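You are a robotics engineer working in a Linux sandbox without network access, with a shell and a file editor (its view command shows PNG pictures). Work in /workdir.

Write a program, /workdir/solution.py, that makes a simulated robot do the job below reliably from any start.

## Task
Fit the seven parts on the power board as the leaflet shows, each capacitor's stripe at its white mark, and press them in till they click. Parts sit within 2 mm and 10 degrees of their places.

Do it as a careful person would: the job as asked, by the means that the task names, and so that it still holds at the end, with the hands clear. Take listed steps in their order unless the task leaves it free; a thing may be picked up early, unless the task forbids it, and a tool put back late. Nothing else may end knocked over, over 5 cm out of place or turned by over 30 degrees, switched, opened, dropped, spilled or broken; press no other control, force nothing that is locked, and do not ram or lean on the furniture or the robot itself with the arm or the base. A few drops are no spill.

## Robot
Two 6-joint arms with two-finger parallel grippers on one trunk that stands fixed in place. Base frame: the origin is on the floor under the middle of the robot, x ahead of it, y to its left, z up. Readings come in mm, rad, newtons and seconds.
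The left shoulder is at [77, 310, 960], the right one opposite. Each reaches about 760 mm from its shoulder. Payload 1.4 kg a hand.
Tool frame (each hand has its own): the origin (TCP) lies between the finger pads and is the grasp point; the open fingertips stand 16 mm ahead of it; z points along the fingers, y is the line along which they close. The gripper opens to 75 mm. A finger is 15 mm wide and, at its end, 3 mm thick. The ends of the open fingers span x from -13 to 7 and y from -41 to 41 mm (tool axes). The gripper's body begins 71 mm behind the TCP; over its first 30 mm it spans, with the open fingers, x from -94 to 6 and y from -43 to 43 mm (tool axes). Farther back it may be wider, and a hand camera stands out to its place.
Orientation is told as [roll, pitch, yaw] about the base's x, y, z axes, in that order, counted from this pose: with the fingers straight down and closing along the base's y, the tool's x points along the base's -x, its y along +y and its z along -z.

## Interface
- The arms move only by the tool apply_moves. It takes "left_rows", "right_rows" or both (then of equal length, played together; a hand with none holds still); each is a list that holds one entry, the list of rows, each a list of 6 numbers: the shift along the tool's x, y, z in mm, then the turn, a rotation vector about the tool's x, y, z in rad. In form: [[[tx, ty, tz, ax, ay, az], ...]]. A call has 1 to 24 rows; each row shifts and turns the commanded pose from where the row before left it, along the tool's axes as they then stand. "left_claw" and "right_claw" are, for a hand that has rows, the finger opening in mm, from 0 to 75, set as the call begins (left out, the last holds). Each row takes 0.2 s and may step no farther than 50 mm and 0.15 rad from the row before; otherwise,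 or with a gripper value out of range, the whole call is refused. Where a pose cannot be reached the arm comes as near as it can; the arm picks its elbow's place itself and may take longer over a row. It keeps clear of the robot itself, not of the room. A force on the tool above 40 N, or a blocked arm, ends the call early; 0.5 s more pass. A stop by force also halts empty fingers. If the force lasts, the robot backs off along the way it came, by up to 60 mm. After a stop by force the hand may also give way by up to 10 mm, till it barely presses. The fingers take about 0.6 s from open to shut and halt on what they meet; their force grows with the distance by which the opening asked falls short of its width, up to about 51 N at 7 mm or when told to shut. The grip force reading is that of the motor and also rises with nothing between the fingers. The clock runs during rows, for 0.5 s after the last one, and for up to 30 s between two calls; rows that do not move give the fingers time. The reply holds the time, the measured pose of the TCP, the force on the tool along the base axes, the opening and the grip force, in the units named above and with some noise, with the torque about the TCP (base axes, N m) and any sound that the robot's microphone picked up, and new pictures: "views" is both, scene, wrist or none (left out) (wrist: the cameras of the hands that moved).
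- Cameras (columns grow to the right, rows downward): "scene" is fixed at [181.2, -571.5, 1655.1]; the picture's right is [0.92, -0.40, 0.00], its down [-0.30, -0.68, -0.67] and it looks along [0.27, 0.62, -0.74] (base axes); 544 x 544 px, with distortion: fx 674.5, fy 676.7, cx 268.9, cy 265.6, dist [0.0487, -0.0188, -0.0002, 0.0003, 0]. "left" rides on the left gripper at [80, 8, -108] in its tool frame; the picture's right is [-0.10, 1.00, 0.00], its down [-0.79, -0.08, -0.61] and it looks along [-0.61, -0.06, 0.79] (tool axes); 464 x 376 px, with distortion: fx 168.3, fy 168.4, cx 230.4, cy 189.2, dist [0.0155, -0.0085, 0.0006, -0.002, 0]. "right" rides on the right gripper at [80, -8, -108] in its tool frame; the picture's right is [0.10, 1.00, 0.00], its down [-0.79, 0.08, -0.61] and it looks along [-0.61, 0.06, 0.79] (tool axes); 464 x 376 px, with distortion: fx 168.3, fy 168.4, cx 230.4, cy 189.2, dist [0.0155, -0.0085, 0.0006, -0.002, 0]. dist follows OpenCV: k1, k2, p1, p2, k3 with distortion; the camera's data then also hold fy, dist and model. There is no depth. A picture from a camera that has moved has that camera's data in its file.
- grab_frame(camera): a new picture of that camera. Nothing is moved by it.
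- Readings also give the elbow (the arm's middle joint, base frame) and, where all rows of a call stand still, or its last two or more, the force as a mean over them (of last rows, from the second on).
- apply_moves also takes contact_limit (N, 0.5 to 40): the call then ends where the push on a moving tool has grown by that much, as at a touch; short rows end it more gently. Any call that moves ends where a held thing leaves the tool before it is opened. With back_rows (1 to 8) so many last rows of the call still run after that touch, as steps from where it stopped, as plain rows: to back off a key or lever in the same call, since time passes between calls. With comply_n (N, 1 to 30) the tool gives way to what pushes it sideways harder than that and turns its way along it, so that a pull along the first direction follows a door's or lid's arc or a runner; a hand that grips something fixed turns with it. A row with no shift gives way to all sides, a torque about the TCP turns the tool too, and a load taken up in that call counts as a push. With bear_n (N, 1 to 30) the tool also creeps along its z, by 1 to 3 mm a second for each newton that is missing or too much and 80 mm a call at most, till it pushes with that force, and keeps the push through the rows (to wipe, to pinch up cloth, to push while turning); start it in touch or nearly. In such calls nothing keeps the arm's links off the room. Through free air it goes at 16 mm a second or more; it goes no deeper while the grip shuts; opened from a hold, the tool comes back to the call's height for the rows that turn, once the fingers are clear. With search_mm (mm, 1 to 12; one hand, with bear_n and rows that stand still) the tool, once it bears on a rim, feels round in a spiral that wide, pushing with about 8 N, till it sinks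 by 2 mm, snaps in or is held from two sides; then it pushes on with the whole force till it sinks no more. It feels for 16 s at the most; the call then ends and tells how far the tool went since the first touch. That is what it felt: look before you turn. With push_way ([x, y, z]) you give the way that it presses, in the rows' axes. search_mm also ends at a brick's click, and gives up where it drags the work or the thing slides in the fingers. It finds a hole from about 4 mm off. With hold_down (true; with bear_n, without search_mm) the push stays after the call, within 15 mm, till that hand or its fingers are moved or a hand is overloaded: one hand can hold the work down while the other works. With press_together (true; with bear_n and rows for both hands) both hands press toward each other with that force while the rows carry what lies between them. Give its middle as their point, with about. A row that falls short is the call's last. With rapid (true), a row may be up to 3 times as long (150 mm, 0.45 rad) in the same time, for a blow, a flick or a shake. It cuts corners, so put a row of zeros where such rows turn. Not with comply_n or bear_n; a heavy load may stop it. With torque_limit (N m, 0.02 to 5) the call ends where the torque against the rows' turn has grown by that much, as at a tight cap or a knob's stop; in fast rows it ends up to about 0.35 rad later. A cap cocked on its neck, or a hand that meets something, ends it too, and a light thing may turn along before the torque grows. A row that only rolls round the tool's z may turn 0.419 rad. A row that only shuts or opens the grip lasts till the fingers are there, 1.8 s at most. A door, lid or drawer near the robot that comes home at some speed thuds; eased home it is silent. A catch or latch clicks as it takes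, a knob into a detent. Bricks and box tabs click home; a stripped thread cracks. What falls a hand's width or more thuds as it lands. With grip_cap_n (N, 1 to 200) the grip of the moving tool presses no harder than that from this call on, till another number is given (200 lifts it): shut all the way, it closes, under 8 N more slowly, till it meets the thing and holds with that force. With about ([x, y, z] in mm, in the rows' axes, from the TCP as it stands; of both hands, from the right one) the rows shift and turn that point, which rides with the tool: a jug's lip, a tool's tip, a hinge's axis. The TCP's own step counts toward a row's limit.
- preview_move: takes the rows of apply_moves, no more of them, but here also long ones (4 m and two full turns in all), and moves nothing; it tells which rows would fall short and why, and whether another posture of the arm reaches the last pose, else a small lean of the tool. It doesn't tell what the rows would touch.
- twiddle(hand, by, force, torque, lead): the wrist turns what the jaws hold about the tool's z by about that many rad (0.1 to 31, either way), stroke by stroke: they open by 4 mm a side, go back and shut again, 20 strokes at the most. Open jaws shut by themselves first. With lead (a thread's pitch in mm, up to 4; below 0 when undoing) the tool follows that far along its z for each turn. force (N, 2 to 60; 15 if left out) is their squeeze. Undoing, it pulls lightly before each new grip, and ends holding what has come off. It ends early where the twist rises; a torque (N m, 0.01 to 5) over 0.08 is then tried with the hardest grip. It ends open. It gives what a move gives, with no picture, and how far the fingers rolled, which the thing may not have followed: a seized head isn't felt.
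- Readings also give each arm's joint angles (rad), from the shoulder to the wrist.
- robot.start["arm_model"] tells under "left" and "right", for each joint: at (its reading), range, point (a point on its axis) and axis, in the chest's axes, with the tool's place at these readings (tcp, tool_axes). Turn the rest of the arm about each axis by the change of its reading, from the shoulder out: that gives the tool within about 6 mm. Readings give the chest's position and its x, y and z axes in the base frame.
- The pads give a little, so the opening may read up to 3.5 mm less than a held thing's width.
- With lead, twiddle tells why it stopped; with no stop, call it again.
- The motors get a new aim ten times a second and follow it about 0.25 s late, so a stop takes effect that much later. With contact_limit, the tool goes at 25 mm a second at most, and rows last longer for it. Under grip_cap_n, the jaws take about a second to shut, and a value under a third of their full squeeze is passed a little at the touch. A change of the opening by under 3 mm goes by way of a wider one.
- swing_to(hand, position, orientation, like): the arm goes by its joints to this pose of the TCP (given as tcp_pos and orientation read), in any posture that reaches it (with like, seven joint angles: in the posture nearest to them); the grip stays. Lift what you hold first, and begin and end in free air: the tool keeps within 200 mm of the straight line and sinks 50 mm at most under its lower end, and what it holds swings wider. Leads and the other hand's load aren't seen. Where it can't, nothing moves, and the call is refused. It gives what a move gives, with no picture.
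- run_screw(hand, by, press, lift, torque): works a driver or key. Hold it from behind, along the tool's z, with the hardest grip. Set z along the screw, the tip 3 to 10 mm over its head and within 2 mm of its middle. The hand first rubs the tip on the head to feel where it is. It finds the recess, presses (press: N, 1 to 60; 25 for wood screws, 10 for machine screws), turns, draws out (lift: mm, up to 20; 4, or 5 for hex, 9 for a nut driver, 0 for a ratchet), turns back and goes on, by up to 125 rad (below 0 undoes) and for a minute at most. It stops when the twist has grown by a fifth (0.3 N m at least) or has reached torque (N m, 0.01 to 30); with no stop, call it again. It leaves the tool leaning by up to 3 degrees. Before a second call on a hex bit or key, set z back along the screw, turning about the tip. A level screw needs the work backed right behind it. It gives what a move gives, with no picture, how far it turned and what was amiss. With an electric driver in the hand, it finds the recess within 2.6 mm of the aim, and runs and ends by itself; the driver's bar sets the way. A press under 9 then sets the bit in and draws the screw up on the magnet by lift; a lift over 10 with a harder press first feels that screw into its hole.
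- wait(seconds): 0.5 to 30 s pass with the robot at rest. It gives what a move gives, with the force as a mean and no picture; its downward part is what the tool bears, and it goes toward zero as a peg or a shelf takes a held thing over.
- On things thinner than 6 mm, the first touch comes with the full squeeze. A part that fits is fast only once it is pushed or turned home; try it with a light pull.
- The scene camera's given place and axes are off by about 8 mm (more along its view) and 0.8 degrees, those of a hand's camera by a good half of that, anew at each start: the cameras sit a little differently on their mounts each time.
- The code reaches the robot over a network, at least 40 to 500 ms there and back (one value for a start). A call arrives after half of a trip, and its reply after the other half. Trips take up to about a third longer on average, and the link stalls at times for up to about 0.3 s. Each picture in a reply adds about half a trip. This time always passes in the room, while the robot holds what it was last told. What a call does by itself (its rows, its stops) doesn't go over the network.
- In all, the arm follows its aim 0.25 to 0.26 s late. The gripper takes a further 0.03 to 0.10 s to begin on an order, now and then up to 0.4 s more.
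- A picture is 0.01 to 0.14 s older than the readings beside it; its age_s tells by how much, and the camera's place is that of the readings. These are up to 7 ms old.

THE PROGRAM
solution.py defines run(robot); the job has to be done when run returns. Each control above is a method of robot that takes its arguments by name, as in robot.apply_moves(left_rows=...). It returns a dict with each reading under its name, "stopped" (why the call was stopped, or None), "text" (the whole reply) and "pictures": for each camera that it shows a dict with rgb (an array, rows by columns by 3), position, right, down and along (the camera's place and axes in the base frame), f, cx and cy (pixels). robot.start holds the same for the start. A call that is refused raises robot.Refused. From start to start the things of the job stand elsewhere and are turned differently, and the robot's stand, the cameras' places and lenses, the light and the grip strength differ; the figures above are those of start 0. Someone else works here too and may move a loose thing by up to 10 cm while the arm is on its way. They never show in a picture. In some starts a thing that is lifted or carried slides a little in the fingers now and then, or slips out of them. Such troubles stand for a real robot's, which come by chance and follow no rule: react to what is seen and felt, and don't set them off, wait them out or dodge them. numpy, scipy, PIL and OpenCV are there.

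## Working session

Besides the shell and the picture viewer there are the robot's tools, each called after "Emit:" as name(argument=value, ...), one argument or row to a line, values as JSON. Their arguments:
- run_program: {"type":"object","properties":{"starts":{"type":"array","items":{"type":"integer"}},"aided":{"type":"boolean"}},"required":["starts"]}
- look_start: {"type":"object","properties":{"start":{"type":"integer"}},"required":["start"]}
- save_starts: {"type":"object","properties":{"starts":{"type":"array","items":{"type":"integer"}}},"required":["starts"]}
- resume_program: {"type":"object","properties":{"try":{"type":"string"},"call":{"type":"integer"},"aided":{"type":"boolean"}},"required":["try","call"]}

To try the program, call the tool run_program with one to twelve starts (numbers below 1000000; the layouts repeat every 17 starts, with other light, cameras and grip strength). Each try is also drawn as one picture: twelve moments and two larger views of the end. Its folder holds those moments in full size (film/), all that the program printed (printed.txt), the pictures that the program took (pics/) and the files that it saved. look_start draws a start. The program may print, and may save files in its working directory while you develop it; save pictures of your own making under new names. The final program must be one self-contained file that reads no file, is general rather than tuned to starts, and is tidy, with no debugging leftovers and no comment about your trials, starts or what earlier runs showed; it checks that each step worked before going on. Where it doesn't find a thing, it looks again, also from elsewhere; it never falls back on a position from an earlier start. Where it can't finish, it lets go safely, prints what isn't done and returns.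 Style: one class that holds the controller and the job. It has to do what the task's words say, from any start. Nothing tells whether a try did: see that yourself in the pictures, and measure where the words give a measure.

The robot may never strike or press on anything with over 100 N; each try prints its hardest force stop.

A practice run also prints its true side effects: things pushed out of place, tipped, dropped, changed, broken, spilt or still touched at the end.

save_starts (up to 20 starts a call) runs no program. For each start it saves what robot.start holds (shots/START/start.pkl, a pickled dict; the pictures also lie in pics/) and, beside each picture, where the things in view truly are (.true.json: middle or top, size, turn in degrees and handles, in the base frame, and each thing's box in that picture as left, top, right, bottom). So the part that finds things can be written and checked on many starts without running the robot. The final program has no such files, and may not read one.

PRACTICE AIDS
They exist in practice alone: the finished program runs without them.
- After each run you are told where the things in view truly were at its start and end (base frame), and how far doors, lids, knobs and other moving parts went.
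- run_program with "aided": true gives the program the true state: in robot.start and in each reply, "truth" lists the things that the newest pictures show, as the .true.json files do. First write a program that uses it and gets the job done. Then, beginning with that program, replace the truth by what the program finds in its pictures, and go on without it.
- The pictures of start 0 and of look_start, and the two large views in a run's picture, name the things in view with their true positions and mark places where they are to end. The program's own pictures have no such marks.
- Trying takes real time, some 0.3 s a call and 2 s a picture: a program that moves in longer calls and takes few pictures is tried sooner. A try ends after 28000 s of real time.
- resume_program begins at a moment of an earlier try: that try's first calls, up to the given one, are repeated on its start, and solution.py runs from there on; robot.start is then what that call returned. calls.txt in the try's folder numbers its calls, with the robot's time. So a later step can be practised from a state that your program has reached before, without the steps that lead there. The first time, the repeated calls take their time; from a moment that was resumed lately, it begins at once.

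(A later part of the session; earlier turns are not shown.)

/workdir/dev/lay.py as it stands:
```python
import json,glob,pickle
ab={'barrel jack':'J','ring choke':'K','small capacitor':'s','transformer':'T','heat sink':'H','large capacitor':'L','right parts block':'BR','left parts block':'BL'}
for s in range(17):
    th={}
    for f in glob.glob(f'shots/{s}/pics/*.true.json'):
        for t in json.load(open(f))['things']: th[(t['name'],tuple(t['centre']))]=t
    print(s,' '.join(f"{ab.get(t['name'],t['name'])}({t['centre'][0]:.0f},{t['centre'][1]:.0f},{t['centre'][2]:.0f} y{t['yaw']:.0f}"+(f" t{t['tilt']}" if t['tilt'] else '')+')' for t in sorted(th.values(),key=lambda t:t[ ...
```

```bash
cd /workdir; cat src/50_rig.py src/60_plan.py src/80_job.py
```

```text
class BoardFitter:
    """The arms' controller and the job."""

    def __init__(self, robot):
        self.robot = robot
        self.reply = robot.start
        self.lens = {name: make_lens(picture) for name, picture in robot.start["pictures"].items()}
        self.command = {hand: self.read_pose(hand) for hand in SIDE}
        self.mount = {hand: inv(self.command[hand]) @ camera_pose(robot.start["pictures"][hand]) for hand in SIDE}
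        self.joints = {hand: self.read_joints(hand) for hand in SIDE}
        self.slack = {hand: np.zeros(6) for hand in SIDE}
        self.unknowns = {hand: USUAL.copy() for hand in SIDE}
        self.claw = {hand: 75.0 for hand in SIDE}
        self.board = None
        self.sightings = []
        self.heard = ""
        self.prepare_job()

    # ------------------------------------------------------------ readings

    def read_pose(self, hand):
        rotation = Rotation.from_euler("xyz", self.reply[hand + "_orientation"]).as_matrix()
        return pose(rotation @ DOWN, self.reply[hand + "_tcp_pos"])

    def read_joints(self, hand):
        q, side = np.delete(self.reply[hand + "_joint angles"], 2), SIDE[hand]
        q = np.array([-side * q[0], q[1], q[2], q[3], side * (q[4] - math.pi / 2), side * q[5]])
        finer = inverse(hand, self.read_pose(hand), -0.05)
        return finer if finer is not None and abs(finer - q).max() < 0.01 else q

    def force(self, hand):
        return np.array(self.reply[hand + "_ft_force"])

    def opening(self, hand):
        return self.reply[hand + "_grip_width"]

    def tool(self, hand):
        """Where the tool truly is."""
        return true_pose(hand, self.unknowns[hand], self.joints[hand], self.slack[hand])

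    def joints_for(self, hand, target, margin=0.02):
        """The motor angles that truly bring the tool to target; None if it is out of reach."""
        q = inverse(hand, inv(base_error(hand, self.unknowns[hand])) @ target, -0.06)
        if q is None:
            return None
        q = q - joint_error(hand, self.unknowns[hand], q, self.slack[hand])
        return q if (q >= LOWEST + margin).all() and (q <= HIGHEST - margin).all() else None

    def absorb(self, reply, ways=()):
        """Takes in a reply, and follows the play in the joints along the ways that they were told to go."""
        self.reply = reply
        self.heard += " ".join(row for row in reply["text"].lower().split("\n") if "click" in row)
        for hand in SIDE:
            motor, passed = self.joints[hand], []
            for q in dict(ways).get(hand, [])[:-1]:
                motor = np.clip(motor, q - DEAD_BAND, q + DEAD_BAND)
                passed.append(motor)
            for q in passed + [self.read_joints(hand)]:
                self.slack[hand] = np.clip(self.slack[hand] + (q - self.joints[hand]) / PLAY, -1, 1)
                self.joints[hand] = q

    # ------------------------------------------------------------ motion

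    def drive(self, ways, rest=1, claws=(), views=None, **options):
        """Sends the hands through lists of commanded joint angles. Tells whether they went all the way."""
        self.claw.update(claws)
        length = max(len(way) for way in ways.values()) + rest
        frames = {}
        for hand, way in ways.items():
            frames[hand] = [self.command[hand]]
            for q in way:
                frames[hand] += line(frames[hand][-1], forward(hand, q), 49.0, 0.149)
            length = max(length, len(frames[hand]) - 1 + rest)
        for way in frames.values():
            way += [way[-1]] * (length + 1 - len(way))
        for first in range(0, length, 24):
            order, told = dict(options), {}
            for hand, way in frames.items():
                part = way[first:first + 25]
                order[hand + "_rows"] = [[twist_of(inv(a) @ b).tolist() for a, b in zip(part, part[1:])]]
                order[hand + "_claw"] = float(self.claw[hand])
                told[hand] = [q for q in (inverse(hand, frame) for frame in part[1:]) if q is not None]
            if views and first + 24 >= length:
                order["views"] = views
            reply = self.robot.apply_moves(**order)
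            self.absorb(reply, () if reply["stopped"] else told)
            for hand, way in frames.items():
                part = way[first:first + 25]
                self.command[hand] = self.stopped_at(hand, part) if reply["stopped"] else part[-1]
            if reply["stopped"]:
                return False
        return True

    def stopped_at(self, hand, frames):
        """The commanded pose after a stop: on the way of the rows, as far along as the tool got."""
        way = frames[:1] + [step for a, b in zip(frames, frames[1:]) for step in line(a, b, 0.5, 0.005)]
        reached = inv(self.read_pose(hand))
        return min(way, key=lambda frame: norm(twist_of(reached @ frame) * (1, 1, 1, 50, 50, 50)))

    def against_friction(self, hand, way):
        """Commands for a way of motor angles: each joint is led by as much as its friction holds it back."""
        commands, last = [], self.joints[hand]
        for q in way:
            commands.append(np.clip(q + DEAD_BAND * np.clip((q - last) / 0.002, -1, 1), LOWEST, HIGHEST))
            last = q
        return commands

    def straight(self, hand, target, step=25.0):
        """Commands that take the tool straight to target; None if the way is out of reach."""
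        way = [self.joints_for(hand, frame, 0.0) for frame in line(self.tool(hand), target, step, 0.1)]
        return None if any(q is None for q in way) else self.against_friction(hand, way)

    def set_claw(self, hand, width, rest=3, **options):
        self.drive({hand: []}, rest, {hand: width}, **options)

    # ------------------------------------------------------------ pictures and calibration

    def view(self, hand, picture):
        rgb = picture["rgb"]
        return Record(hand=hand, rgb=rgb, lens=self.lens[hand], q=self.joints[hand], slack=self.slack[hand],
                      opening=self.opening(hand), on_board=None, white=np.full(3, 255.0))

    def look(self, hand):
        picture = self.reply.get("pictures", {}).pop(hand, None)
        if picture is None:
            picture = self.robot.grab_frame(camera=hand)["pictures"][hand]
        return self.view(hand, picture)

    def eye(self, hand):
        """The camera's true pose on the tool."""
        return self.mount[hand] @ twist(self.unknowns[hand][24:])

    def camera(self, view):
        """The camera's pose as the calibrated arm tells it."""
        return true_pose(view.hand, self.unknowns[view.hand], view.q, view.slack) @ self.eye(view.hand)

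    def sight_board(self, view, search=0, hidden=None):
        """Matches the board's print in a view and keeps the result for calibration."""
        red = view.rgb[:, :, 0].astype(np.float32) / 255
        dark = cv2.morphologyEx((view.rgb[:, :, 1] < 75).astype(np.uint8), cv2.MORPH_OPEN, np.ones((5, 5)))
        dark = cv2.dilate(dark, np.ones((7, 7))) > 0
        camera = inv(self.board) @ self.camera(view)
        if search:
            spans = np.arange(-(search // 15), search // 15 + 1)
            camera = search_print(view.lens, camera, red, search, spans * 3 * DEG, np.clip(spans[::2], -1, 1) * 10)
        found = align_print(view.lens, camera, red, dark if hidden is None else dark | hidden,
                            (4, 2, 1.2, 0.7) if search else (2.5, 1.2, 0.7))
        self.log("sight", view.hand, found and (found[2], twist_of(inv(self.camera(view)) @ self.board @ found[0])))  #DBG
        if found is None or found[2] < 0.6:
            return False
        view.on_board = found[0]
        self.sightings.append(Record(hand=view.hand, q=view.q, slack=view.slack, on_board=found[0], spread=found[1]))
        self.calibrate()
        return True

    def calibrate(self):
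        """Fits both arms' unknowns and the board's place to all sightings of the board and the fingers."""
        for _ in range(2):
            normal, pull = np.diag(np.r_[1e-4, 1e-4, 1.0, 1 / SPREAD ** 2, 1 / SPREAD ** 2]), np.zeros(63)
            slot = {"left": np.s_[3:33], "right": np.s_[33:]}
            for hand in SIDE:
                pull[slot[hand]] = (USUAL - self.unknowns[hand]) / SPREAD ** 2
                for information, mount in self.finger_marks[hand]:
                    normal[slot[hand], slot[hand]][24:, 24:] += information
                    pull[slot[hand]][24:] += information @ (mount - self.unknowns[hand][24:])
            for seen in self.sightings:
                hand, camera = seen.hand, self.camera(seen)
                local = np.kron(np.eye(2), camera[:3, :3].T)

                def about(centre):
                    return local @ np.block([[np.eye(3), skew(centre - camera[:3, 3])], [np.zeros((3, 3)), np.eye(3)]])

                by_joint = local @ jacobian(hand, seen.q, camera[:3, 3])
                slopes = np.zeros((6, 63))
                slopes[:, :3] = -about(self.board[:3, 3])[:, (0, 1, 5)]
                slopes[:, slot[hand]] = np.c_[by_joint, by_joint * gravity_torque(hand, seen.q),
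                                              by_joint * seen.slack, about(ROOT[hand]), np.eye(6)]
                noise = by_joint * (7e-4, 4e-4, 6e-4, 1e-3, 1e-3, 1e-3)
                weight = inv(seen.spread + noise @ noise.T + np.diag([0.02] * 3 + [1e-7] * 3))
                miss = twist_of(inv(camera) @ self.board @ seen.on_board)
                if len(self.sightings) > 8:
                    weight /= max(1.0, miss @ weight @ miss / 30)
                normal += slopes.T @ weight @ slopes
                pull += slopes.T @ weight @ miss
            step = np.linalg.solve(normal, pull)
            self.board = pose(rot_z(step[2]) @ self.board[:3, :3], self.board[:3, 3] + (step[0], step[1], 0))
            for hand in SIDE:
                self.unknowns[hand] = self.unknowns[hand] + step[slot[hand]]

    # ------------------------------------------------------------ keeping clear

    def stance(self, hand, q=None, opening=None, load=None):
        """The room that an arm takes up, with the part that it holds (load: the part and its pose in the hand)."""
        q = self.joints[hand] if q is None else q
        opening = round(self.claw_width(hand) if opening is None else opening)
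        tool = true_pose(hand, self.unknowns[hand], q, self.slack[hand])
        load = self.held[hand] if load is None else load
        balls, radii = arm_balls(hand, q)
        return Record(hand=hand, tool=tool, back=inv(tool), opening=opening, balls=balls, radii=radii,
                      points=carry(tool, hand_points(hand, opening)),
                      load=carry(tool @ load.grip, load.part.kind.points) if load else np.zeros((0, 3)))

    def claw_width(self, hand):
        return self.opening(hand) if self.held[hand] else self.claw[hand]

    def room_gap(self, stance, skip=(), with_load=True):
        """Distance of an arm from the table, the fixtures and the parts that lie about."""
        points = np.vstack([stance.points, stance.load]) if with_load else stance.points
        radii = np.r_[np.zeros(len(points)), stance.radii]
        points = np.vstack([points, stance.balls])
        gap = (points[:, 2] - radii).min() - TABLE_Z
        for box in self.fixtures.values():
            gap = min(gap, (box_distance(carry(box.back, points), box.half) - radii).min())
        for part in self.parts:
            if part.pose is None or any(part is other for other in skip):
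                continue
            if norm(part.pose[:3, 3] - stance.tool[:3, 3]) < 220:
                local = carry(stance.back @ part.pose, part.kind.points)
                gap = min(gap, hand_distance(local, stance.hand, stance.opening).min())
                if with_load and len(stance.load):
                    gap = min(gap, part_distance(part.kind, carry(inv(part.pose), stance.load)).min())
        return gap

    @staticmethod
    def arms_gap(a, b, with_load=True):
        """Distance between the two arms."""
        gap = (norm(a.balls[:, None] - b.balls, axis=2) - a.radii[:, None] - b.radii).min()
        for one, two in ((a, b), (b, a)):
            points = np.vstack([one.points, one.load]) if with_load else one.points
            radii = np.r_[np.zeros(len(points)), one.radii]
            local = carry(two.back, np.vstack([points, one.balls]))
            near = norm(local - (-20, 0, -80), axis=1) < 260
            if near.any():
                gap = min(gap, (hand_distance(local[near], two.hand, two.opening) - radii[near]).min())
        return gap

    def gap(self, hand, q, other=None):
        stance = self.stance(hand, q)
        return min(self.room_gap(stance), self.arms_gap(stance, other or self.stance(OTHER[hand])))

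    def route(self, hand, goal):
        """A way of motor angles to goal that keeps clear of everything; None if none is found."""
        other, start = self.stance(OTHER[hand]), self.joints[hand]
        ends = [(forward(hand, q)[:3, 3], min(self.gap(hand, q, other), 25.0) - 3) for q in (start, goal)]

        def clear(a, b):
            for q in joint_line(hand, a, b, 20.0, 0.12):
                place = forward(hand, q)[:3, 3]
                if self.gap(hand, q, other) < min([22.0] + [gap + 0.15 * norm(place - end) for end, gap in ends]):
                    return False
            return True

        def eased(q, height, back):
            frame = forward(hand, q)
            return inverse(hand, shift(z=height) @ frame @ shift(z=-back))

        def ways():
            yield []
            for height, back in ((40, 20), (0, 70), (100, 30)):
                first, last = eased(start, height, back), eased(goal, height, back)
                for via in ([first], [last], [first, last], [first, self.rest_joints[hand], last]):
                    yield [q for q in via if q is not None]
            chance = np.random.default_rng(0)
            for _ in range(60):
                middle = start + (goal - start) * chance.uniform(0.2, 0.8) + chance.normal(0, 0.35, 6) - (0, 0.2, 0, 0, 0, 0)
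                yield [np.clip(middle, LOWEST + 0.05, HIGHEST - 0.05)]

        for via in ways():
            stops = [start] + via + [goal]
            if all(clear(a, b) for a, b in zip(stops, stops[1:])):
                return [q for a, b in zip(stops, stops[1:]) for q in joint_line(hand, a, b, 36.0, 0.12)]
        return None

    def travel(self, hand, goal, rest=2, **options):
        """Takes an arm to the motor angles goal by a clear way."""
        way = self.route(hand, goal)
        if way is None:
            raise RuntimeError(f"no clear way for the {hand} arm")
        if not self.drive({hand: self.against_friction(hand, way)}, rest, **options):
            raise RuntimeError(f"the {hand} arm was stopped on its way")

    def park(self, hand):
        if abs(self.joints[hand] - self.rest_joints[hand]).max() > 0.1:
            self.travel(hand, self.rest_joints[hand], 0)

    # ------------------------------------------------------------ choosing where to look from

    def sight_gap(self, start, end, stances, reach):
        """How near hands come to the line of sight, from the camera to within reach of its end."""
        length = norm(end - start)
        points = start + unit(end - start) * np.arange(30, max(length - reach, 31), 4)[:, None]
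        return min(hand_distance(carry(s.back, points), s.hand, s.opening).min() for s in stances)

    def viewpoint(self, hand, target, cost, distances, elevations, reach=10.0, margin=15.0):
        """Motor angles for a free view of target. cost rates the camera's place; None if there is no view."""
        eye, other, options = self.eye(hand), self.stance(OTHER[hand]), []
        for distance, elevation, bearing in itertools.product(distances, elevations, np.arange(-150, 151, 15) * DEG):
            along = rot_z(bearing) @ rot_y(elevation * DEG) @ (1, 0, 0)
            place = target - distance * along
            rating = cost(place)
            if rating is not None:
                options.append((rating, place, bearing, elevation))
        best = (math.inf, None)
        for rating, place, bearing, elevation in sorted(options, key=lambda option: option[0]):
            if rating >= best[0]:
                break
            for high, wide, spin in itertools.product((22, 34, 12), (0, -25, 25), (0, -45, 45, -90, 90)):
                penalty = abs(high - 22) / 100 + abs(wide) / 150 + abs(spin) / 400
                aim = tool_pose(place, bearing, (90 - elevation) * DEG)[:3, :3] @ rot_z(spin * DEG)
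                rotation = aim @ rot_y((37.6 - high) * DEG) @ rot_x(wide * DEG)
                if rating + penalty >= best[0]:
                    continue
                q = self.joints_for(hand, pose(rotation, place - rotation @ eye[:3, 3]), 0.06)
                if q is None:
                    continue
                total = rating + penalty + 0.08 * abs(q - self.joints[hand]).max()
                if total >= best[0]:
                    continue
                stance = self.stance(hand, q)
                if (self.sight_gap(place, target, [stance], 0) > 6 and self.sight_gap(place, target, [other], reach) > 2
                        and min(self.room_gap(stance), self.arms_gap(stance, other)) > margin):
                    best = (total, q)
        return best[1]

    def prepare_job(self):
        self.finger_marks = {hand: [] for hand in SIDE}
        self.held = {hand: None for hand in SIDE}
        self.parts = []
        self.fixtures = {}
        self.rest_joints = {hand: inverse(hand, tool_pose((270, 300 * side, 960), 0, 15 * DEG)) for hand, side in SIDE.items()}
```

```bash
cd /workdir; cat dev/lib.py dev/dbg.py dev/rec.py dev/ex.py dev/p4.py dev/fake.py dev/build.py
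```

```text
import sys,glob,os
sys.path.insert(0,'/workdir/dev')
_src=''.join(open(f).read() for f in sorted(glob.glob('/workdir/src/*.py')))+open('/workdir/dev/dbg.py').read()
open('/tmp/lib_src.py','w').write(_src)
exec(compile(_src,'/tmp/lib_src.py','exec'))
from mont import mont
def offline(start,quiet=True):
    f=BoardFitter(Record(start=start))
    f.log=(lambda *a:None) if quiet else print
    return f
def tape(path):
    f=open(path if path.endswith('.pkl') else path+'/tape.pkl','rb');out=[]
    while True:
        try: out.append(pickle.load(f))
        except EOFError: return out
def show(kind,frame,shot,size=260):
    r=compare(kind,frame,shot,slopes=False);back=inv(OPPONENT).T
    to=lambda a:(255*np.clip(a@back,0,1)[...,::-1]**.7).astype(np.uint8)
    d,u=getattr(r,'drawn',(shot.image,shot.usable));d=to(d);d[~u]=d[~u]//2+np.uint8([0,0,90])
    k=size/max(d.shape[:2]);a=cv2.resize(to(shot.image),None,fx=k,fy=k,interpolation=cv2.INTER_CUBIC)
    rays=cv2.resize(shot.rays,a.shape[1::-1]);dep,lab=cast(kind.solids,rays,inv(frame)@shot.camera)
    l=np.where(lab<0,-1,lab//FACES*4+np.where(lab%FACES>=14,3,np.where([False]+[kind.solids[0].axis is None][:0] or True,np.minimum(lab%FACES,2),0)))
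    for i,s in enumerate(kind.solids):
        if s.axis is not None: l[l==i*4+2]=i*4+1
    e=(l!=np.roll(l,1,0))|(l!=np.roll(l,1,1));e[::2,::2]=e[1::2,1::2]=False;b=a.copy();b[e]=(0,0,255)
    return [b,cv2.resize(d,None,fx=k,fy=k,interpolation=cv2.INTER_CUBIC)]

import os, pickle, time, threading, sys
np.set_printoptions(precision=2, suppress=True, linewidth=220)
def watchdog(seconds):
    t=threading.Timer(seconds,lambda: os._exit(3)); t.daemon=True; t.start()
def _log(self,*a):
    if not hasattr(self,'_out'): self._out=open('out.txt','w')
    print('%.0f'%self.reply['clock'],*[('%.2f'%x if isinstance(x,(float,np.floating)) else x) for x in a],file=self._out,flush=True)
BoardFitter.log=_log
def deg6(t): return np.asarray(t)*[1,1,1,1/DEG,1/DEG,1/DEG]

class Tape:
    """records every call and reply"""
    def __init__(s,robot):
        s.robot=robot; s.Refused=robot.Refused; s.f=open('tape.pkl','wb'); s.n=0; s.tag=''; s.start=robot.start; s.put('start',{},robot.start)
    def put(s,name,k,r):
        pickle.dump((s.n,name,k,s.tag,r),s.f); s.f.flush(); s.n+=1
    def __getattr__(s,name):
        def call(**k):
            r=getattr(s.robot,name)(**k); s.put(name,k,r); return r
        return call

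def by_camera(f,hand,place,yaw,pitch,roll=0):
    T=tool_pose((0,0,0),yaw*DEG,pitch*DEG,roll*DEG);T[:3,3]=np.array(place)-T[:3,:3]@f.eye(hand)[:3,3];return T
def swing(f,targets,**k):
    ways={}
    for h,T in targets.items():
        q=f.joints_for(h,T)
        if q is None: f.log('!!! unreachable',h,T[:3,3]);return False
        ways[h]=f.against_friction(h,joint_line(h,f.joints[h],q,35,.11))
    f.drive(ways,k.pop('rest',2),**k);return True
def go(f,h,T,tag='',step=25,**k):
    w=f.straight(h,T,step)
    if w is None: f.log('!!! unreachable line',h,T[:3,3]);return False
    ok=f.drive({h:w},k.pop('rest',1),**k);M=f.tool(h)
    f.log('go',tag,h,T[:3,3],'err',M[:3,3]-T[:3,3],turn_of(M[:3,:3]@T[:3,:3].T)/DEG,'F',f.force(h),f.opening(h),f.reply['stopped'] or '',extra(f));return True
def extra(f): return [l for l in f.reply['text'].split('\n') if not l.startswith(('left_','right_','chest','clock','right joints','left joints'))] or ''
PARK={h:tool_pose((290,290*s,950),0,20*DEG) for h,s in SIDE.items()}
def survey(f):
    swing(f,{h:by_camera(f,h,(280,140*s,1040),-15*s,18) for h,s in SIDE.items()},views='wrist')
    V=[f.look(h) for h in SIDE];xs,ys=np.arange(300,660,2.),np.arange(-180,220,2.);S=0
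    for v in V:
        r,g,b=v.rgb.astype(np.float32).transpose(2,0,1)
        S=np.maximum(S,from_above(v.lens,f.camera(v),((g>b+15)&(g>r+10)).astype(np.float32),xs,ys,BOARD_Z))
    S=cv2.blur(S,(45,65));i,j=np.unravel_index(S.argmax(),S.shape);f.board=pose(rot_z(-90*DEG),(xs[j],ys[i],BOARD_Z));f.log('board',f.board[:3,3],S.max())
    f.sight_board(V[0],30);B=f.board[:3,3].copy()
    for h,s in SIDE.items():
        swing(f,{OTHER[h]:PARK[OTHER[h]]})
        for k,(az,el,d,dy,dp,roll) in enumerate([(25,55,190,0,0,0),(25,35,190,0,5,0),(70,55,180,0,0,0),(-25,50,190,0,0,0),(30,65,160,0,15,25),(40,50,170,0,-5,-30),(85,40,180,0,0,20)]):
            a=-s*az*DEG;c=B+d*np.array([-math.cos(a)*math.cos(el*DEG),-math.sin(a)*math.cos(el*DEG),math.sin(el*DEG)])
            if swing(f,{h:by_camera(f,h,c,a/DEG,90-el-12+dp,roll*s)},views='wrist'):
                f.sight_board(f.look(h),search=30 if k<2 else 15)
        swing(f,{h:PARK[h]})
    f.sight_board(V[1],15)
    for h in SIDE: u=f.unknowns[h];f.log(h,u[:6]/DEG,deg6(u[18:24]),deg6(u[24:]),f.board[:3,3])
exec(open('/workdir/dev/ex.py').read())
SEAT={'barrel jack':(52.4,-28,11),'ring choke':(-43,-26,24),'small capacitor':(44,29,21),'transformer':(0,20,25),'heat sink':(3,-26.3,27),'large capacitor':(-44,20,31)}
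PLAN={8:['transformer'],25:['barrel jack'],42:['small capacitor'],59:['ring choke'],76:['large capacitor'],4:['heat sink']}
def run(robot):
    watchdog(900)
    st=int(os.getcwd().split('start')[-1]);t=Tape(robot);f=BoardFitter(t);truth=robot.start['truth']
    survey(f)
    f.fixtures['holder']=fixture(f.board@shift(z=-16),(84,59,16))
    f.fixtures['leaflet']=fixture(pose(rot_y(20*DEG),(f.board[0,3]+110,0,TABLE_Z))@shift(100,0,100),(100,220,200))
    f.fixtures['floor']=fixture(shift(400,0,TABLE_Z),(400,500,50))
    for name in PLAN[st]:
        p=[x for x in truth if x['name']==name and x['tilt']==0][0];H=SEAT[name][2]
        h='left' if p['centre'][1]>0 else 'right';o=OTHER[h];s=SIDE[h]
        yaw=p['yaw']+{'large capacitor':90,'small capacitor':-90}.get(name,0)
        P=pose(rot_z(yaw*DEG),(*p['centre'][:2],BLOCK_Z));f.log(p)
        deep=min(9,H-3)
        G=tool_pose((0,0,H-deep),90*DEG,15*DEG)@shift(0,0,-15.5)
        go(f,h,shift(z=70)@P@G,claws={h:45});t.tag='pre';go(f,h,shift(z=25)@P@G,views='wrist');go(f,h,P@G,views='wrist',step=10);go(f,h,P@G)
        t.tag='grip';f.set_claw(h,0,6,views='wrist');f.log('grip',f.opening(h),f.reply[h+'_gripper_force'],f.force(h))
        hold=inv(f.tool(h))@P;hold[1,3]=0
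        half=np.array(p['size'])/2;mid=np.array([0,0,half[2]-5])
        f.held[h]=Record(grip=hold,part=Record(kind=Record(points=box_points(half,8)+mid)))
        t.tag='lift'
        for z in (3,8,15,60): go(f,h,shift(z=z)@P@G,views='wrist' if z==60 else None)
        t.tag='show';c=np.array([350,30*s,940.]);shown=[]
        for yw,pt,sp,want in [(-50,30,0,(1,0,0)),(-50,30,0,(-1,0,0)),(-50,30,0,(0,1,0)),(-50,30,0,(0,-1,0)),(-60,80,0,(0,0,-1)),(-60,80,0,(.6,.6,-.5)),(-60,80,0,(-.6,-.6,-.5)),(-50,30,0,(.5,.6,.7)),(-50,30,0,(-.5,.6,.7))]:
            best=None
            for sp in (0,90,-90):
                T=tool_pose((0,0,0),yw*s*DEG,pt*DEG)@pose(rot_z(sp*s*DEG));T[:3,3]=c-(T@hold@shift(z=H/2))[:3,3]
                w=(T@hold)[:3,:3]@unit(want);k=w@unit((-.5,-s,-.2))
                if f.joints_for(h,T) is not None and (best is None or k>best[0]): best=(k,T,w)
            _,T,w=best
            try:
                if f.route(h,f.joints_for(h,T)) is None or f.gap(h,f.joints_for(h,T))<15: f.park(o)
                f.travel(h,f.joints_for(h,T));t0=time.time()
                q=f.viewpoint(o,c,lambda x:(None if unit(x-c)@w<.75 else 4*(1-unit(x-c)@w)+norm(x-c)/100),(55,70,90),range(-45,61,15),reach=18)
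                if q is None: f.log('!!! noview',want);continue
                f.log('view',time.time()-t0,(inv(T@hold)@forward(o,q)@f.eye(o))[:3,3],f.gap(o,q))
                f.travel(o,q)
            except RuntimeError as e: f.log('!!!',e);continue
            f.drive({h:[],o:[]},1,views='wrist');shown.append(1)
            pickle.dump((f.look(h),f.look(o),f.tool(h),f.tool(o),hold,{k:f.eye(k) for k in SIDE}),open(f'show{len(shown)}.pkl','wb'))
        f.park(o)
        u,v,_=SEAT[name];S=f.board@shift(u,v,0);t.tag='insert'
        f.travel(h,f.joints_for(h,shift(z=70)@S@inv(hold)));go(f,h,shift(z=12)@S@inv(hold),views='wrist')
        def where(): return deg6(twist_of(inv(S)@f.tool(h)@hold))
        pts=sorted([(a,b) for a in range(-3,4) for b in range(-3,4) if abs(a)+abs(b)<=4],key=lambda x:-math.hypot(*x))
        for a,b in pts:
            X=S@shift(a,b,0)
            go(f,h,shift(z=16)@X@inv(hold),rest=0)
            q=f.straight(h,shift(z=-5)@X@inv(hold),5);f.drive({h:q},1);w=where()
            f.log('TOUCH',a,b,w,f.force(h),f.opening(h),extra(f))
            if w[2]<2.0: break
        t.tag='press';f.drive({h:[]},1,views='wrist');X=shift(*(S[:3,:3]@[*where()[:2],0]))@S
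        for z in (-10,-18,-26,-34,-42,-50):
            f.drive({h:f.straight(h,shift(z=z)@X@inv(hold),60)[-1:]},1);f.log('PRESS',z,where(),f.force(h),f.opening(h),extra(f))
            if f.heard: break
        f.drive({h:[]},1,views='wrist')
        for z in (-10,0,6,14):
            f.drive({h:f.straight(h,shift(z=z)@X@inv(hold),60)[-1:]},1);f.log('PULL',z,where(),f.force(h),f.opening(h),extra(f))
        go(f,h,X@inv(hold));f.set_claw(h,40,4);go(f,h,shift(z=60)@X@inv(hold),views='wrist')
    pickle.dump((f.unknowns,f.board),open('cal.pkl','wb'))
import sys,os,pickle,json,glob; sys.path.insert(0,'/workdir')
import solution as S, numpy as np
from scipy.spatial.transform import Rotation as Rot
class Fake:
    class Refused(Exception): pass
    def __init__(s,st):
        s.start=pickle.load(open(f'/workdir/shots/{st%17}/start.pkl','rb'));s.n=0
        s.start['truth']=[t for f in glob.glob(f'/workdir/shots/{st%17}/pics/*.true.json') for t in json.load(open(f))['things']]
        s.T={h:S.pose(Rot.from_euler('xyz',s.start[h+'_orientation']).as_matrix()@S.DOWN,s.start[h+'_tcp_pos']) for h in S.SIDE}
    def rep(s):
        r=dict(s.start);r['pictures']=dict(r['pictures']);s.n+=1;r['clock']=s.n
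        for h,g in S.SIDE.items():
            r[h+'_tcp_pos']=s.T[h][:3,3].tolist();r[h+'_orientation']=Rot.from_matrix(s.T[h][:3,:3]@S.DOWN).as_euler('xyz').tolist()
            q=S.inverse(h,s.T[h],-.2); assert q is not None
            r[h+'_joint angles']=[-g*q[0],q[1],0,q[2],q[3],np.pi/2+g*q[4],g*q[5]]
        return r
    def apply_moves(s,**k):
        for h in S.SIDE:
            for w in k.get(h+'_rows',[[]])[0]:
                m=3 if k.get("rapid") else 1; assert np.linalg.norm(w[:3])<=50*m and np.linalg.norm(w[3:])<=.15*m
                s.T[h]=s.T[h]@S.twist(w)
        return s.rep()
    def swing_to(s,**k): return s.rep()
    def grab_frame(s,**k): return s.rep()
    def wait(s,**k): return s.rep()
    def preview_move(s,**k): return s.rep()
BOARD={8:(426,-7),4:(480,0),16:(450,0)}
for st in map(int,sys.argv[1:]):
    def sb(self,*a,**k): self.board=S.pose(S.rot_z(-90*S.DEG),(*BOARD.get(st%17,(450,0)),S.BOARD_Z));return True
    S.BoardFitter.sight_board=sb
    os.makedirs(f'/tmp/f/start{st}',exist_ok=True);os.chdir(f'/tmp/f/start{st}');f=Fake(st);S.run(f);print(st,f.n,'calls',[l[:70] for l in open('out.txt') if '!!!' in l])
"""build.py dev <script>  |  build.py final"""
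import sys,glob,re
src=''.join(open(f).read() for f in sorted(glob.glob('/workdir/src/*.py')))
if sys.argv[1]=='final':
    src=''.join(l for l in src.splitlines(True) if '#DBG' not in l)
else:
    src+=open('/workdir/dev/dbg.py').read()+open('/workdir/dev/rec.py').read()+open(sys.argv[2]).read()
compile(src,'solution.py','exec'); open('/workdir/solution.py','w').write(src); print(len(src.splitlines()),'lines')
```

```bash
cd /workdir; python3 dev/lay.py | head -150; cat dev/mont.py; cat dev/t19.py
```

```text
0 J(505,-135,779 y-86) H(528,220,768 y-111 t108) L(452,-138,790 y-176) BL(446,256,768 y-70) BR(432,-140,768 y-86) K(361,237,782 y45 t95) s(361,-101,773 y-94 t180) s(402,-142,785 y4) T(446,256,786 y-70)
1 J(504,-186,779 y-68) H(517,168,788 y-78) L(454,-205,790 y-158) BL(459,156,768 y-78) BR(436,-213,768 y-68) K(425,163,782 y-66 t95) s(366,-240,785 y-68) s(391,-148,767 y-1 t90) T(459,156,786 y-78)
2 J(510,-281,767 y-157 t90) H(633,166,783 y-173 t90) L(445,-239,790 y-162) BL(554,210,768 y-110) BR(426,-245,768 y-72) K(523,292,766 y35 t95) s(355,-268,785 y-72) s(398,-254,785 y18) T(554,210,786 y-110)
3 J(548,-123,779 y-70) H(436,271,788 y-79) L(498,-141,790 y-160) BL(377,259,768 y-79) BR(479,-148,768 y-70) K(289,302,766 y76 t95) s(409,-174,785 y-70) s(451,-158,785 y20) T(377,259,786 y-79)
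4 J(606,-194,784 y-172) H(389,191,788 y-115) L(560,-201,790 y-162) BL(335,216,768 y-115) BR(541,-208,768 y-72) K(280,240,782 y-24 t95) s(470,-231,785 y-72) s(513,-217,785 y18) T(335,216,786 y-115)
5 J(475,-124,783 y107 t35) H(310,208,768 y85 t108) L(423,-136,790 y-177) BL(448,240,768 y-69) BR(404,-137,768 y-87) K(517,281,782 y-50 t95) s(332,-116,783 y80 t90) s(368,-147,783 y39 t90) T(448,240,786 y-69)
6 J(525,-209,779 y-95) H(563,241,768 y-13 t108) L(494,-151,778 y-91 t180) BL(440,290,768 y-107) BR(452,-202,768 y-95) K(387,306,786 y-107) s(320,-187,766 y-81 t90) s(422,-199,785 y-5) T(440,290,786 y-107)
7 J(467,-93,768 y10 t180) H(373,231,788 y-100) L(440,-138,790 y-170) BL(314,241,768 y-100) BR(420,-142,768 y-80) K(264,241,782 y153 t95) s(346,-154,785 y-80) s(391,-159,782 y-125 t90) T(314,241,786 y-100)
8 J(465,-184,779 y-67) H(501,143,783 y-117 t90) L(416,-204,790 y-157) BL(441,153,768 y-90) BR(398,-211,768 y-67) K(386,153,786 y-90) s(341,-245,782 y113 t90) s(370,-223,785 y23) T(441,153,786 y-90)
9 J(496,-263,783 y-138 t90) H(569,230,788 y-75) L(446,-219,790 y154) BL(511,214,768 y-75) BR(428,-210,768 y-116) K(458,200,786 y-75) s(360,-177,785 y-116) s(401,-197,785 y-26) T(511,214,786 y-75)
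10 J(451,-185,779 y-65) H(421,254,783 y-177 t90) L(454,-258,771 y97 t90) BL(394,241,768 y-60) BR(385,-216,768 y-65) K(347,213,786 y-60) s(317,-248,785 y-65) s(358,-229,785 y25) T(394,240,786 y-61)
11 J(642,-187,783 y24 t90) H(480,289,788 y-63) L(590,-179,790 y176) BL(427,262,768 y-63) K(354,227,782 y-171 t95) s(496,-172,785 y-94) s(541,-175,785 y-4) T(427,262,786 y-63)
12 J(424,-266,779 y-62) H(387,94,783 y75 t90) L(370,-294,787 y-45 t90) BL(322,92,768 y-82) BR(359,-300,768 y-62) K(270,83,782 y-11 t95) s(278,-334,782 y-9 t90) s(317,-314,783 y-73 t90) T(322,92,786 y-82)
13 J(651,-208,779 y-118) H(501,376,769 y-113 t90) L(570,-215,779 y68 t122) BL(397,293,768 y-75) K(344,281,782 y24 t95) s(520,-138,785 y-118) s(560,-160,785 y-28) T(397,293,786 y-75)
14 J(605,-231,779 y-110) H(368,157,768 y76 t108) L(557,-224,787 y-1 t90) BL(324,237,768 y-106) BR(536,-207,768 y-110) K(248,264,782 y-1 t95) s(454,-161,782 y-48 t90) s(541,-152,766 y-60 t90) T(324,237,786 y-106)
15 J(614,-239,768 y-159 t180) H(486,361,783 y9 t90) L(548,-209,790 y-159) BL(421,291,768 y-58) K(375,261,786 y-58) s(460,-243,785 y-69) s(523,-225,782 y-154 t90) T(421,291,786 y-58)
16 J(494,-244,779 y-76) H(621,211,788 y-84) L(443,-256,790 y-166) BL(562,205,768 y-84) BR(423,-261,768 y-76) K(507,200,786 y-84) s(351,-279,785 y-76) s(394,-268,785 y14) T(562,205,786 y-84)
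import sys,cv2,numpy as np
def mont(ims,cols,scale=1,labels=None,interp=cv2.INTER_CUBIC):
    ims=[cv2.resize(i,None,fx=scale,fy=scale,interpolation=interp) if scale!=1 else i.copy() for i in ims]
    H=max(i.shape[0] for i in ims);W=max(i.shape[1] for i in ims)
    rows=(len(ims)+cols-1)//cols
    M=np.zeros((rows*H,cols*W,3),np.uint8)
    for k,i in enumerate(ims):
        if i.ndim==2:i=cv2.cvtColor(i,cv2.COLOR_GRAY2BGR)
        if labels: cv2.putText(i,str(labels[k]),(3,14),0,0.45,(0,255,255),1,cv2.LINE_AA)
        M[k//cols*H:k//cols*H+i.shape[0],k%cols*W:k%cols*W+i.shape[1]]=i
    return M
if __name__=='__main__':
    out,cols,scale=sys.argv[1],int(sys.argv[2]),float(sys.argv[3])
    fs=sys.argv[4:]
    cv2.imwrite(out,mont([cv2.imread(f) for f in fs],cols,scale,[f.split('/')[-1][:-4] for f in fs]))
from lib import *
KS={8:(TRANSFORMER,0),25:(JACK,0),42:(SMALL_CAP,90),76:(LARGE_CAP,-90),4:(HEAT_SINK,0)}
for st in map(int,sys.argv[1:]):
    kind,yaw=KS[st];ims=[];S=[]
    for f in sorted(glob.glob(f'../runs/009_start{st}/show*.pkl')):
        vh,vo,Th,To,hold,eye=pickle.load(open(f,'rb'));vo.white=vh.white=255.
        P=hold@shift(0,-4.5,1)@pose(rot_z(yaw*DEG));C=inv(Th)@To@eye[vo.hand]
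        s=make_shot(vo,C,carry(P,kind.middle),kind.radius+3);s.cover=finger_depth(s.rays,C,vh.opening,1.2);S.append(s)
    t=time.time();R=refine(kind,P,S,P,trusting(3,3,3,.1,.1,.1),(3,2,2,1,1,0,0));print(st,time.time()-t,deg6(twist_of(inv(P)@R.pose)),R.miss)
    for s in S:
        r=refine(kind,R.pose,[s],R.pose,trusting(1,1,1,.01,.01,.01),(2,1,1,0,0,0));print('  ',deg6(twist_of(inv(R.pose)@r.pose)),r.miss)
        ims+=show(kind,r.pose,s,330)
    cv2.imwrite(f'/tmp/m{st}.png',mont(ims,6))
```

View /workdir/start0/pics/000_scene.png

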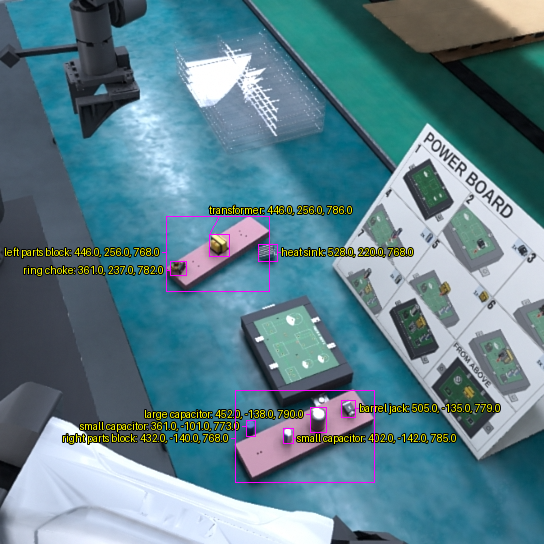

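```bash
cd /workdir/dev; ls /tmp/m*.png; timeout 300 python3 t19.py 25 42 76 4; cat ../shots/5/pics/000_scene.true.json | head -c 1500
```

```text
/tmp/m.png
/tmp/m0.png
/tmp/m1.png
/tmp/m2.png
/tmp/m25.png
/tmp/m4.png
/tmp/m42.png
/tmp/m76.png
/tmp/m8.png
25 2.479546546936035 [ 1.44  0.6  -0.08  6.47  0.11  0.92] 0.32196389794530544
   [-0.98 -0.34  1.2  -0.3   0.65  0.02] 0.11977934092283249
   [-0.22  0.25 -0.39  0.56 -0.33  0.45] 0.18492895364761353
   [-0.79 -7.13 -0.48 -0.42 -0.83  1.01] 0.1277388334274292
   [-0.   -2.82  0.61 -1.14 -0.28  2.33] 0.24246077239513397
   [ 0.72  0.49  0.74  0.03 -0.02  0.  ] 0.06944851577281952
   [ 0.7   0.04  0.    0.23  0.77 -0.26] 0.31996431946754456
   [0.98 0.97 2.95 1.01 0.39 0.38] 0.35141777992248535
   [-0.29  0.42  1.   -0.04 -0.61 -0.69] 0.6885601282119751
   [ 0.75  0.38  0.13  0.21 -0.21 -0.17] 0.8112834095954895
42 2.08903431892395 [-1.65 -1.14  0.69 -0.9  -1.1  -6.63] 0.29301485986971276
   [-1.23  1.49 -0.41 -0.27  0.54 -0.64] 0.15149711072444916
   [ 0.61  0.25 -0.76  0.04 -0.34  0.  ] 0.20545358955860138
   [-1.55  0.57 -0.2   1.61 -0.35  0.49] 0.33101826906204224
   [-2.61 -0.45  0.38  1.32  0.41  1.54] 0.2159108817577362
   [-2.    0.21  0.17  0.04  0.32  0.08] 0.06482305377721786
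   [-1.5   0.36  1.25 -0.34 -0.11 -0.74] 0.14219148457050323
   [ 0.73 -0.87  1.32 -0.17 -0.6  -0.72] 0.27487891912460327
   [-1.36 -0.28  0.2   0.22 -0.08 -0.42] 0.09294461458921432
   [-1.89  0.92 -0.    0.44  0.68 -0.01] 0.15783673524856567
76 5.148752450942993 [ 1.67 -0.71 -0.06 -0.79 -0.94 -0.34] 0.28690706815140815
   [ 0.69 -2.72 -0.34 -0.25 -0.77  1.73] 0.17095057666301727
   [ 0.78  3.97 -1.85  0.28  2.01  0.01] 0.19979947805404663
   [ 0.45  1.7  -0.23  3.49 -0.1   4.18] 0.2429121434688568
   [ 0.44 -1.06 -1.79 -0.7  -1.12  1.28] 0.2615310549736023
   [ 0.98 -1.32  1.04 -0.1  -0.07  0.  ] 0.060274042189121246
   [1.24 0.01 1.61 1.46 0.27 0.41] 0.29878631234169006
   [-1.03  2.27  1.94 -0.59  0.39 -2.66] 0.11006323248147964
   [2.47 1.62 1.11 0.06 0.08 0.73] 0.10046039521694183
   [ 0.48 -0.05  0.84  1.86  1.2   1.07] 0.05725112929940224
4 6.382757186889648 [-0.16 -1.15  1.8  -7.03 -0.39  2.83] 0.5904563061261967
   [-7.22 -1.87 -0.96 -0.11  0.49  2.16] 0.8572548627853394
   [ 4.58 -2.09 -0.57  1.24  0.51 -0.08] 0.7399725914001465
   [-0.23 -6.17 -0.62  0.75  0.56  0.1 ] 0.19620640575885773
   [ 0.33  1.15  0.56 -2.97 -0.45 -2.01] 0.5518979430198669
   [ 0.69  0.02  0.    0.01 -0.28  0.01] 0.14037610590457916
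   [-1.43 -0.59  0.77 -0.04  1.69 -3.37] 0.6941382884979248
   [-0.02 -0.7   0.76  0.59 -2.01 -0.64] 0.4310901165008545
   [-4.02 -6.7  -1.87 -1.69 -1.84 -1.3 ] 0.27413591742515564
   [ 1.69 -5.48  0.28 -2.96  1.66  0.49] 0.4515487253665924
{"time_s": 0.0, "things": [{"name": "barrel jack", "centre": [475.0, -124.0, 783.0], "size": [22.0, 13.0, 16.0], "yaw": 107.0, "tilt": 35, "foot_top_z": [772.0, 793.0], "box": [325, 208, 337, 225]}, {"name": "ring choke", "centre": [517.0, 281.0, 782.0], "size": [22.0, 14.0, 29.0], "yaw": -50.0, "tilt": 95, "foot_top_z": [774.0, 791.0], "box": [147, 421, 172, 444]}, {"name": "small capacitor", "centre": [332.0, -116.0, 783.0], "size": [13.0, 13.0, 26.0], "yaw": 80.0, "tilt": 90, "foot_top_z": [776.0, 789.0]}, {"name": "small capacitor", "centre": [368.0, -147.0, 783.0], "size": [13.0, 13.0, 26.0], "yaw": 39.0, "tilt": 90, "foot_top_z": [773.0, 792.0]}, {"name": "transformer", "centre": [448.0, 240.0, 786.0], "size": [30.0, 26.0, 30.0], "yaw": -69.0, "tilt": 0, "foot_top_z": [771.0, 801.0], "box": [216, 410, 240, 443]}, {"name": "heat sink", "centre": [310.0, 208.0, 768.0], "size": [24.0, 15.0, 32.0], "yaw": 85.0, "tilt": 108, "foot_top_z": [756.0, 780.0], "box": [328, 447, 362, 476]}, {"name": "large capacitor", "centre": [423.0, -136.0, 790.0], "size": [22.0, 22.0, 36.0], "yaw": -177.0, "tilt": 0, "foot_top_z": [771.0, 808.0], "box": [359, 207, 373, 233]}, {"name": "left parts block", "centre": [448.0, 240.0, 768.0], "size": [56.0, 200.0, 16.0], "yaw": -69.0, "tilt": 0, "foot_top_z": [760.0, 776.0], "box": [140, 404, 314, 468]}, {"name": "right parts block", "centre": [404.0, -137.0, 768.0], "size": [56.0, 200.0, 16.0], "yaw": -87.0, "tilt": 0, "foot_top_z": [760.0, 776.0], 
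```

View /tmp/m25.png

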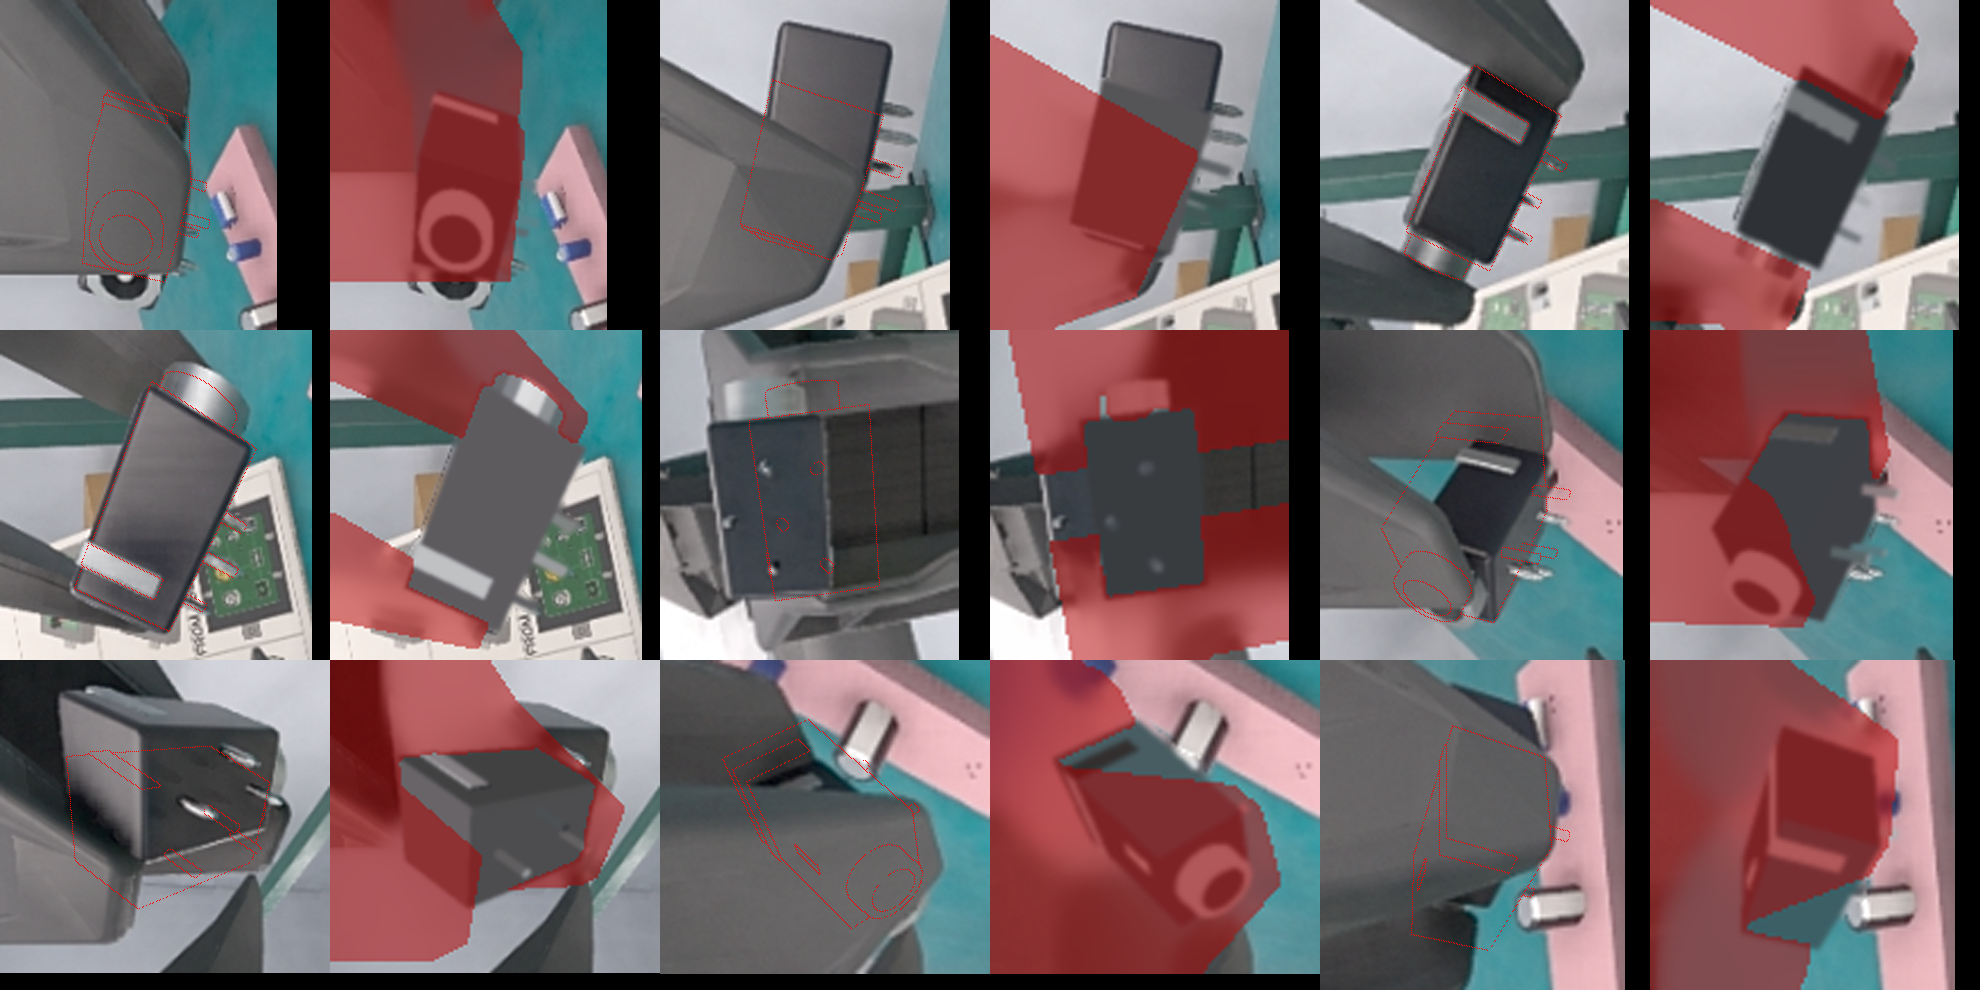

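```bash
cd /workdir; cat > /tmp/a.py <<'E'
import json,glob
for s in range(17):
    d={}
    for f in glob.glob(f'shots/{s}/pics/*.true.json'):
        for t in json.load(open(f))['things']:
            d[t['name']]=t
    print(s,[(n,t.get('centre'),t.get('size'),t.get('yaw')) for n,t in d.items() if not any(k in n for k in('capacitor','jack','choke','transformer','heat','block'))])
E
python3 /tmp/a.py; python3 dev/mont.py /tmp/m.png 6 0.6 $(for s in $(seq 0 16); do echo shots/$s/pics/000_scene.png; done)
```

```text
0 []
1 [('power board leaflet', [685.0, -85.0, 893.0], [420.0, 193.0, 265.0], -92.0)]
2 []
3 [('power board leaflet', [660.0, 178.0, 893.0], [420.0, 193.0, 265.0], -73.0)]
4 [('power board leaflet', [613.0, 110.0, 893.0], [420.0, 193.0, 265.0], -76.0)]
5 [('power board leaflet', [693.0, 138.0, 893.0], [420.0, 193.0, 265.0], -92.0)]
6 [('power board leaflet', [696.0, 62.0, 893.0], [420.0, 193.0, 265.0], -91.0)]
7 [('power board leaflet', [668.0, 130.0, 893.0], [420.0, 193.0, 265.0], -96.0)]
8 []
9 []
10 [('power board leaflet', [667.0, 23.0, 893.0], [420.0, 193.0, 265.0], -90.0)]
11 []
12 [('power board leaflet', [600.0, 43.0, 893.0], [420.0, 193.0, 265.0], -103.0)]
13 []
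14 [('power board leaflet', [597.0, 110.0, 893.0], [420.0, 193.0, 265.0], -74.0)]
15 []
16 []
```

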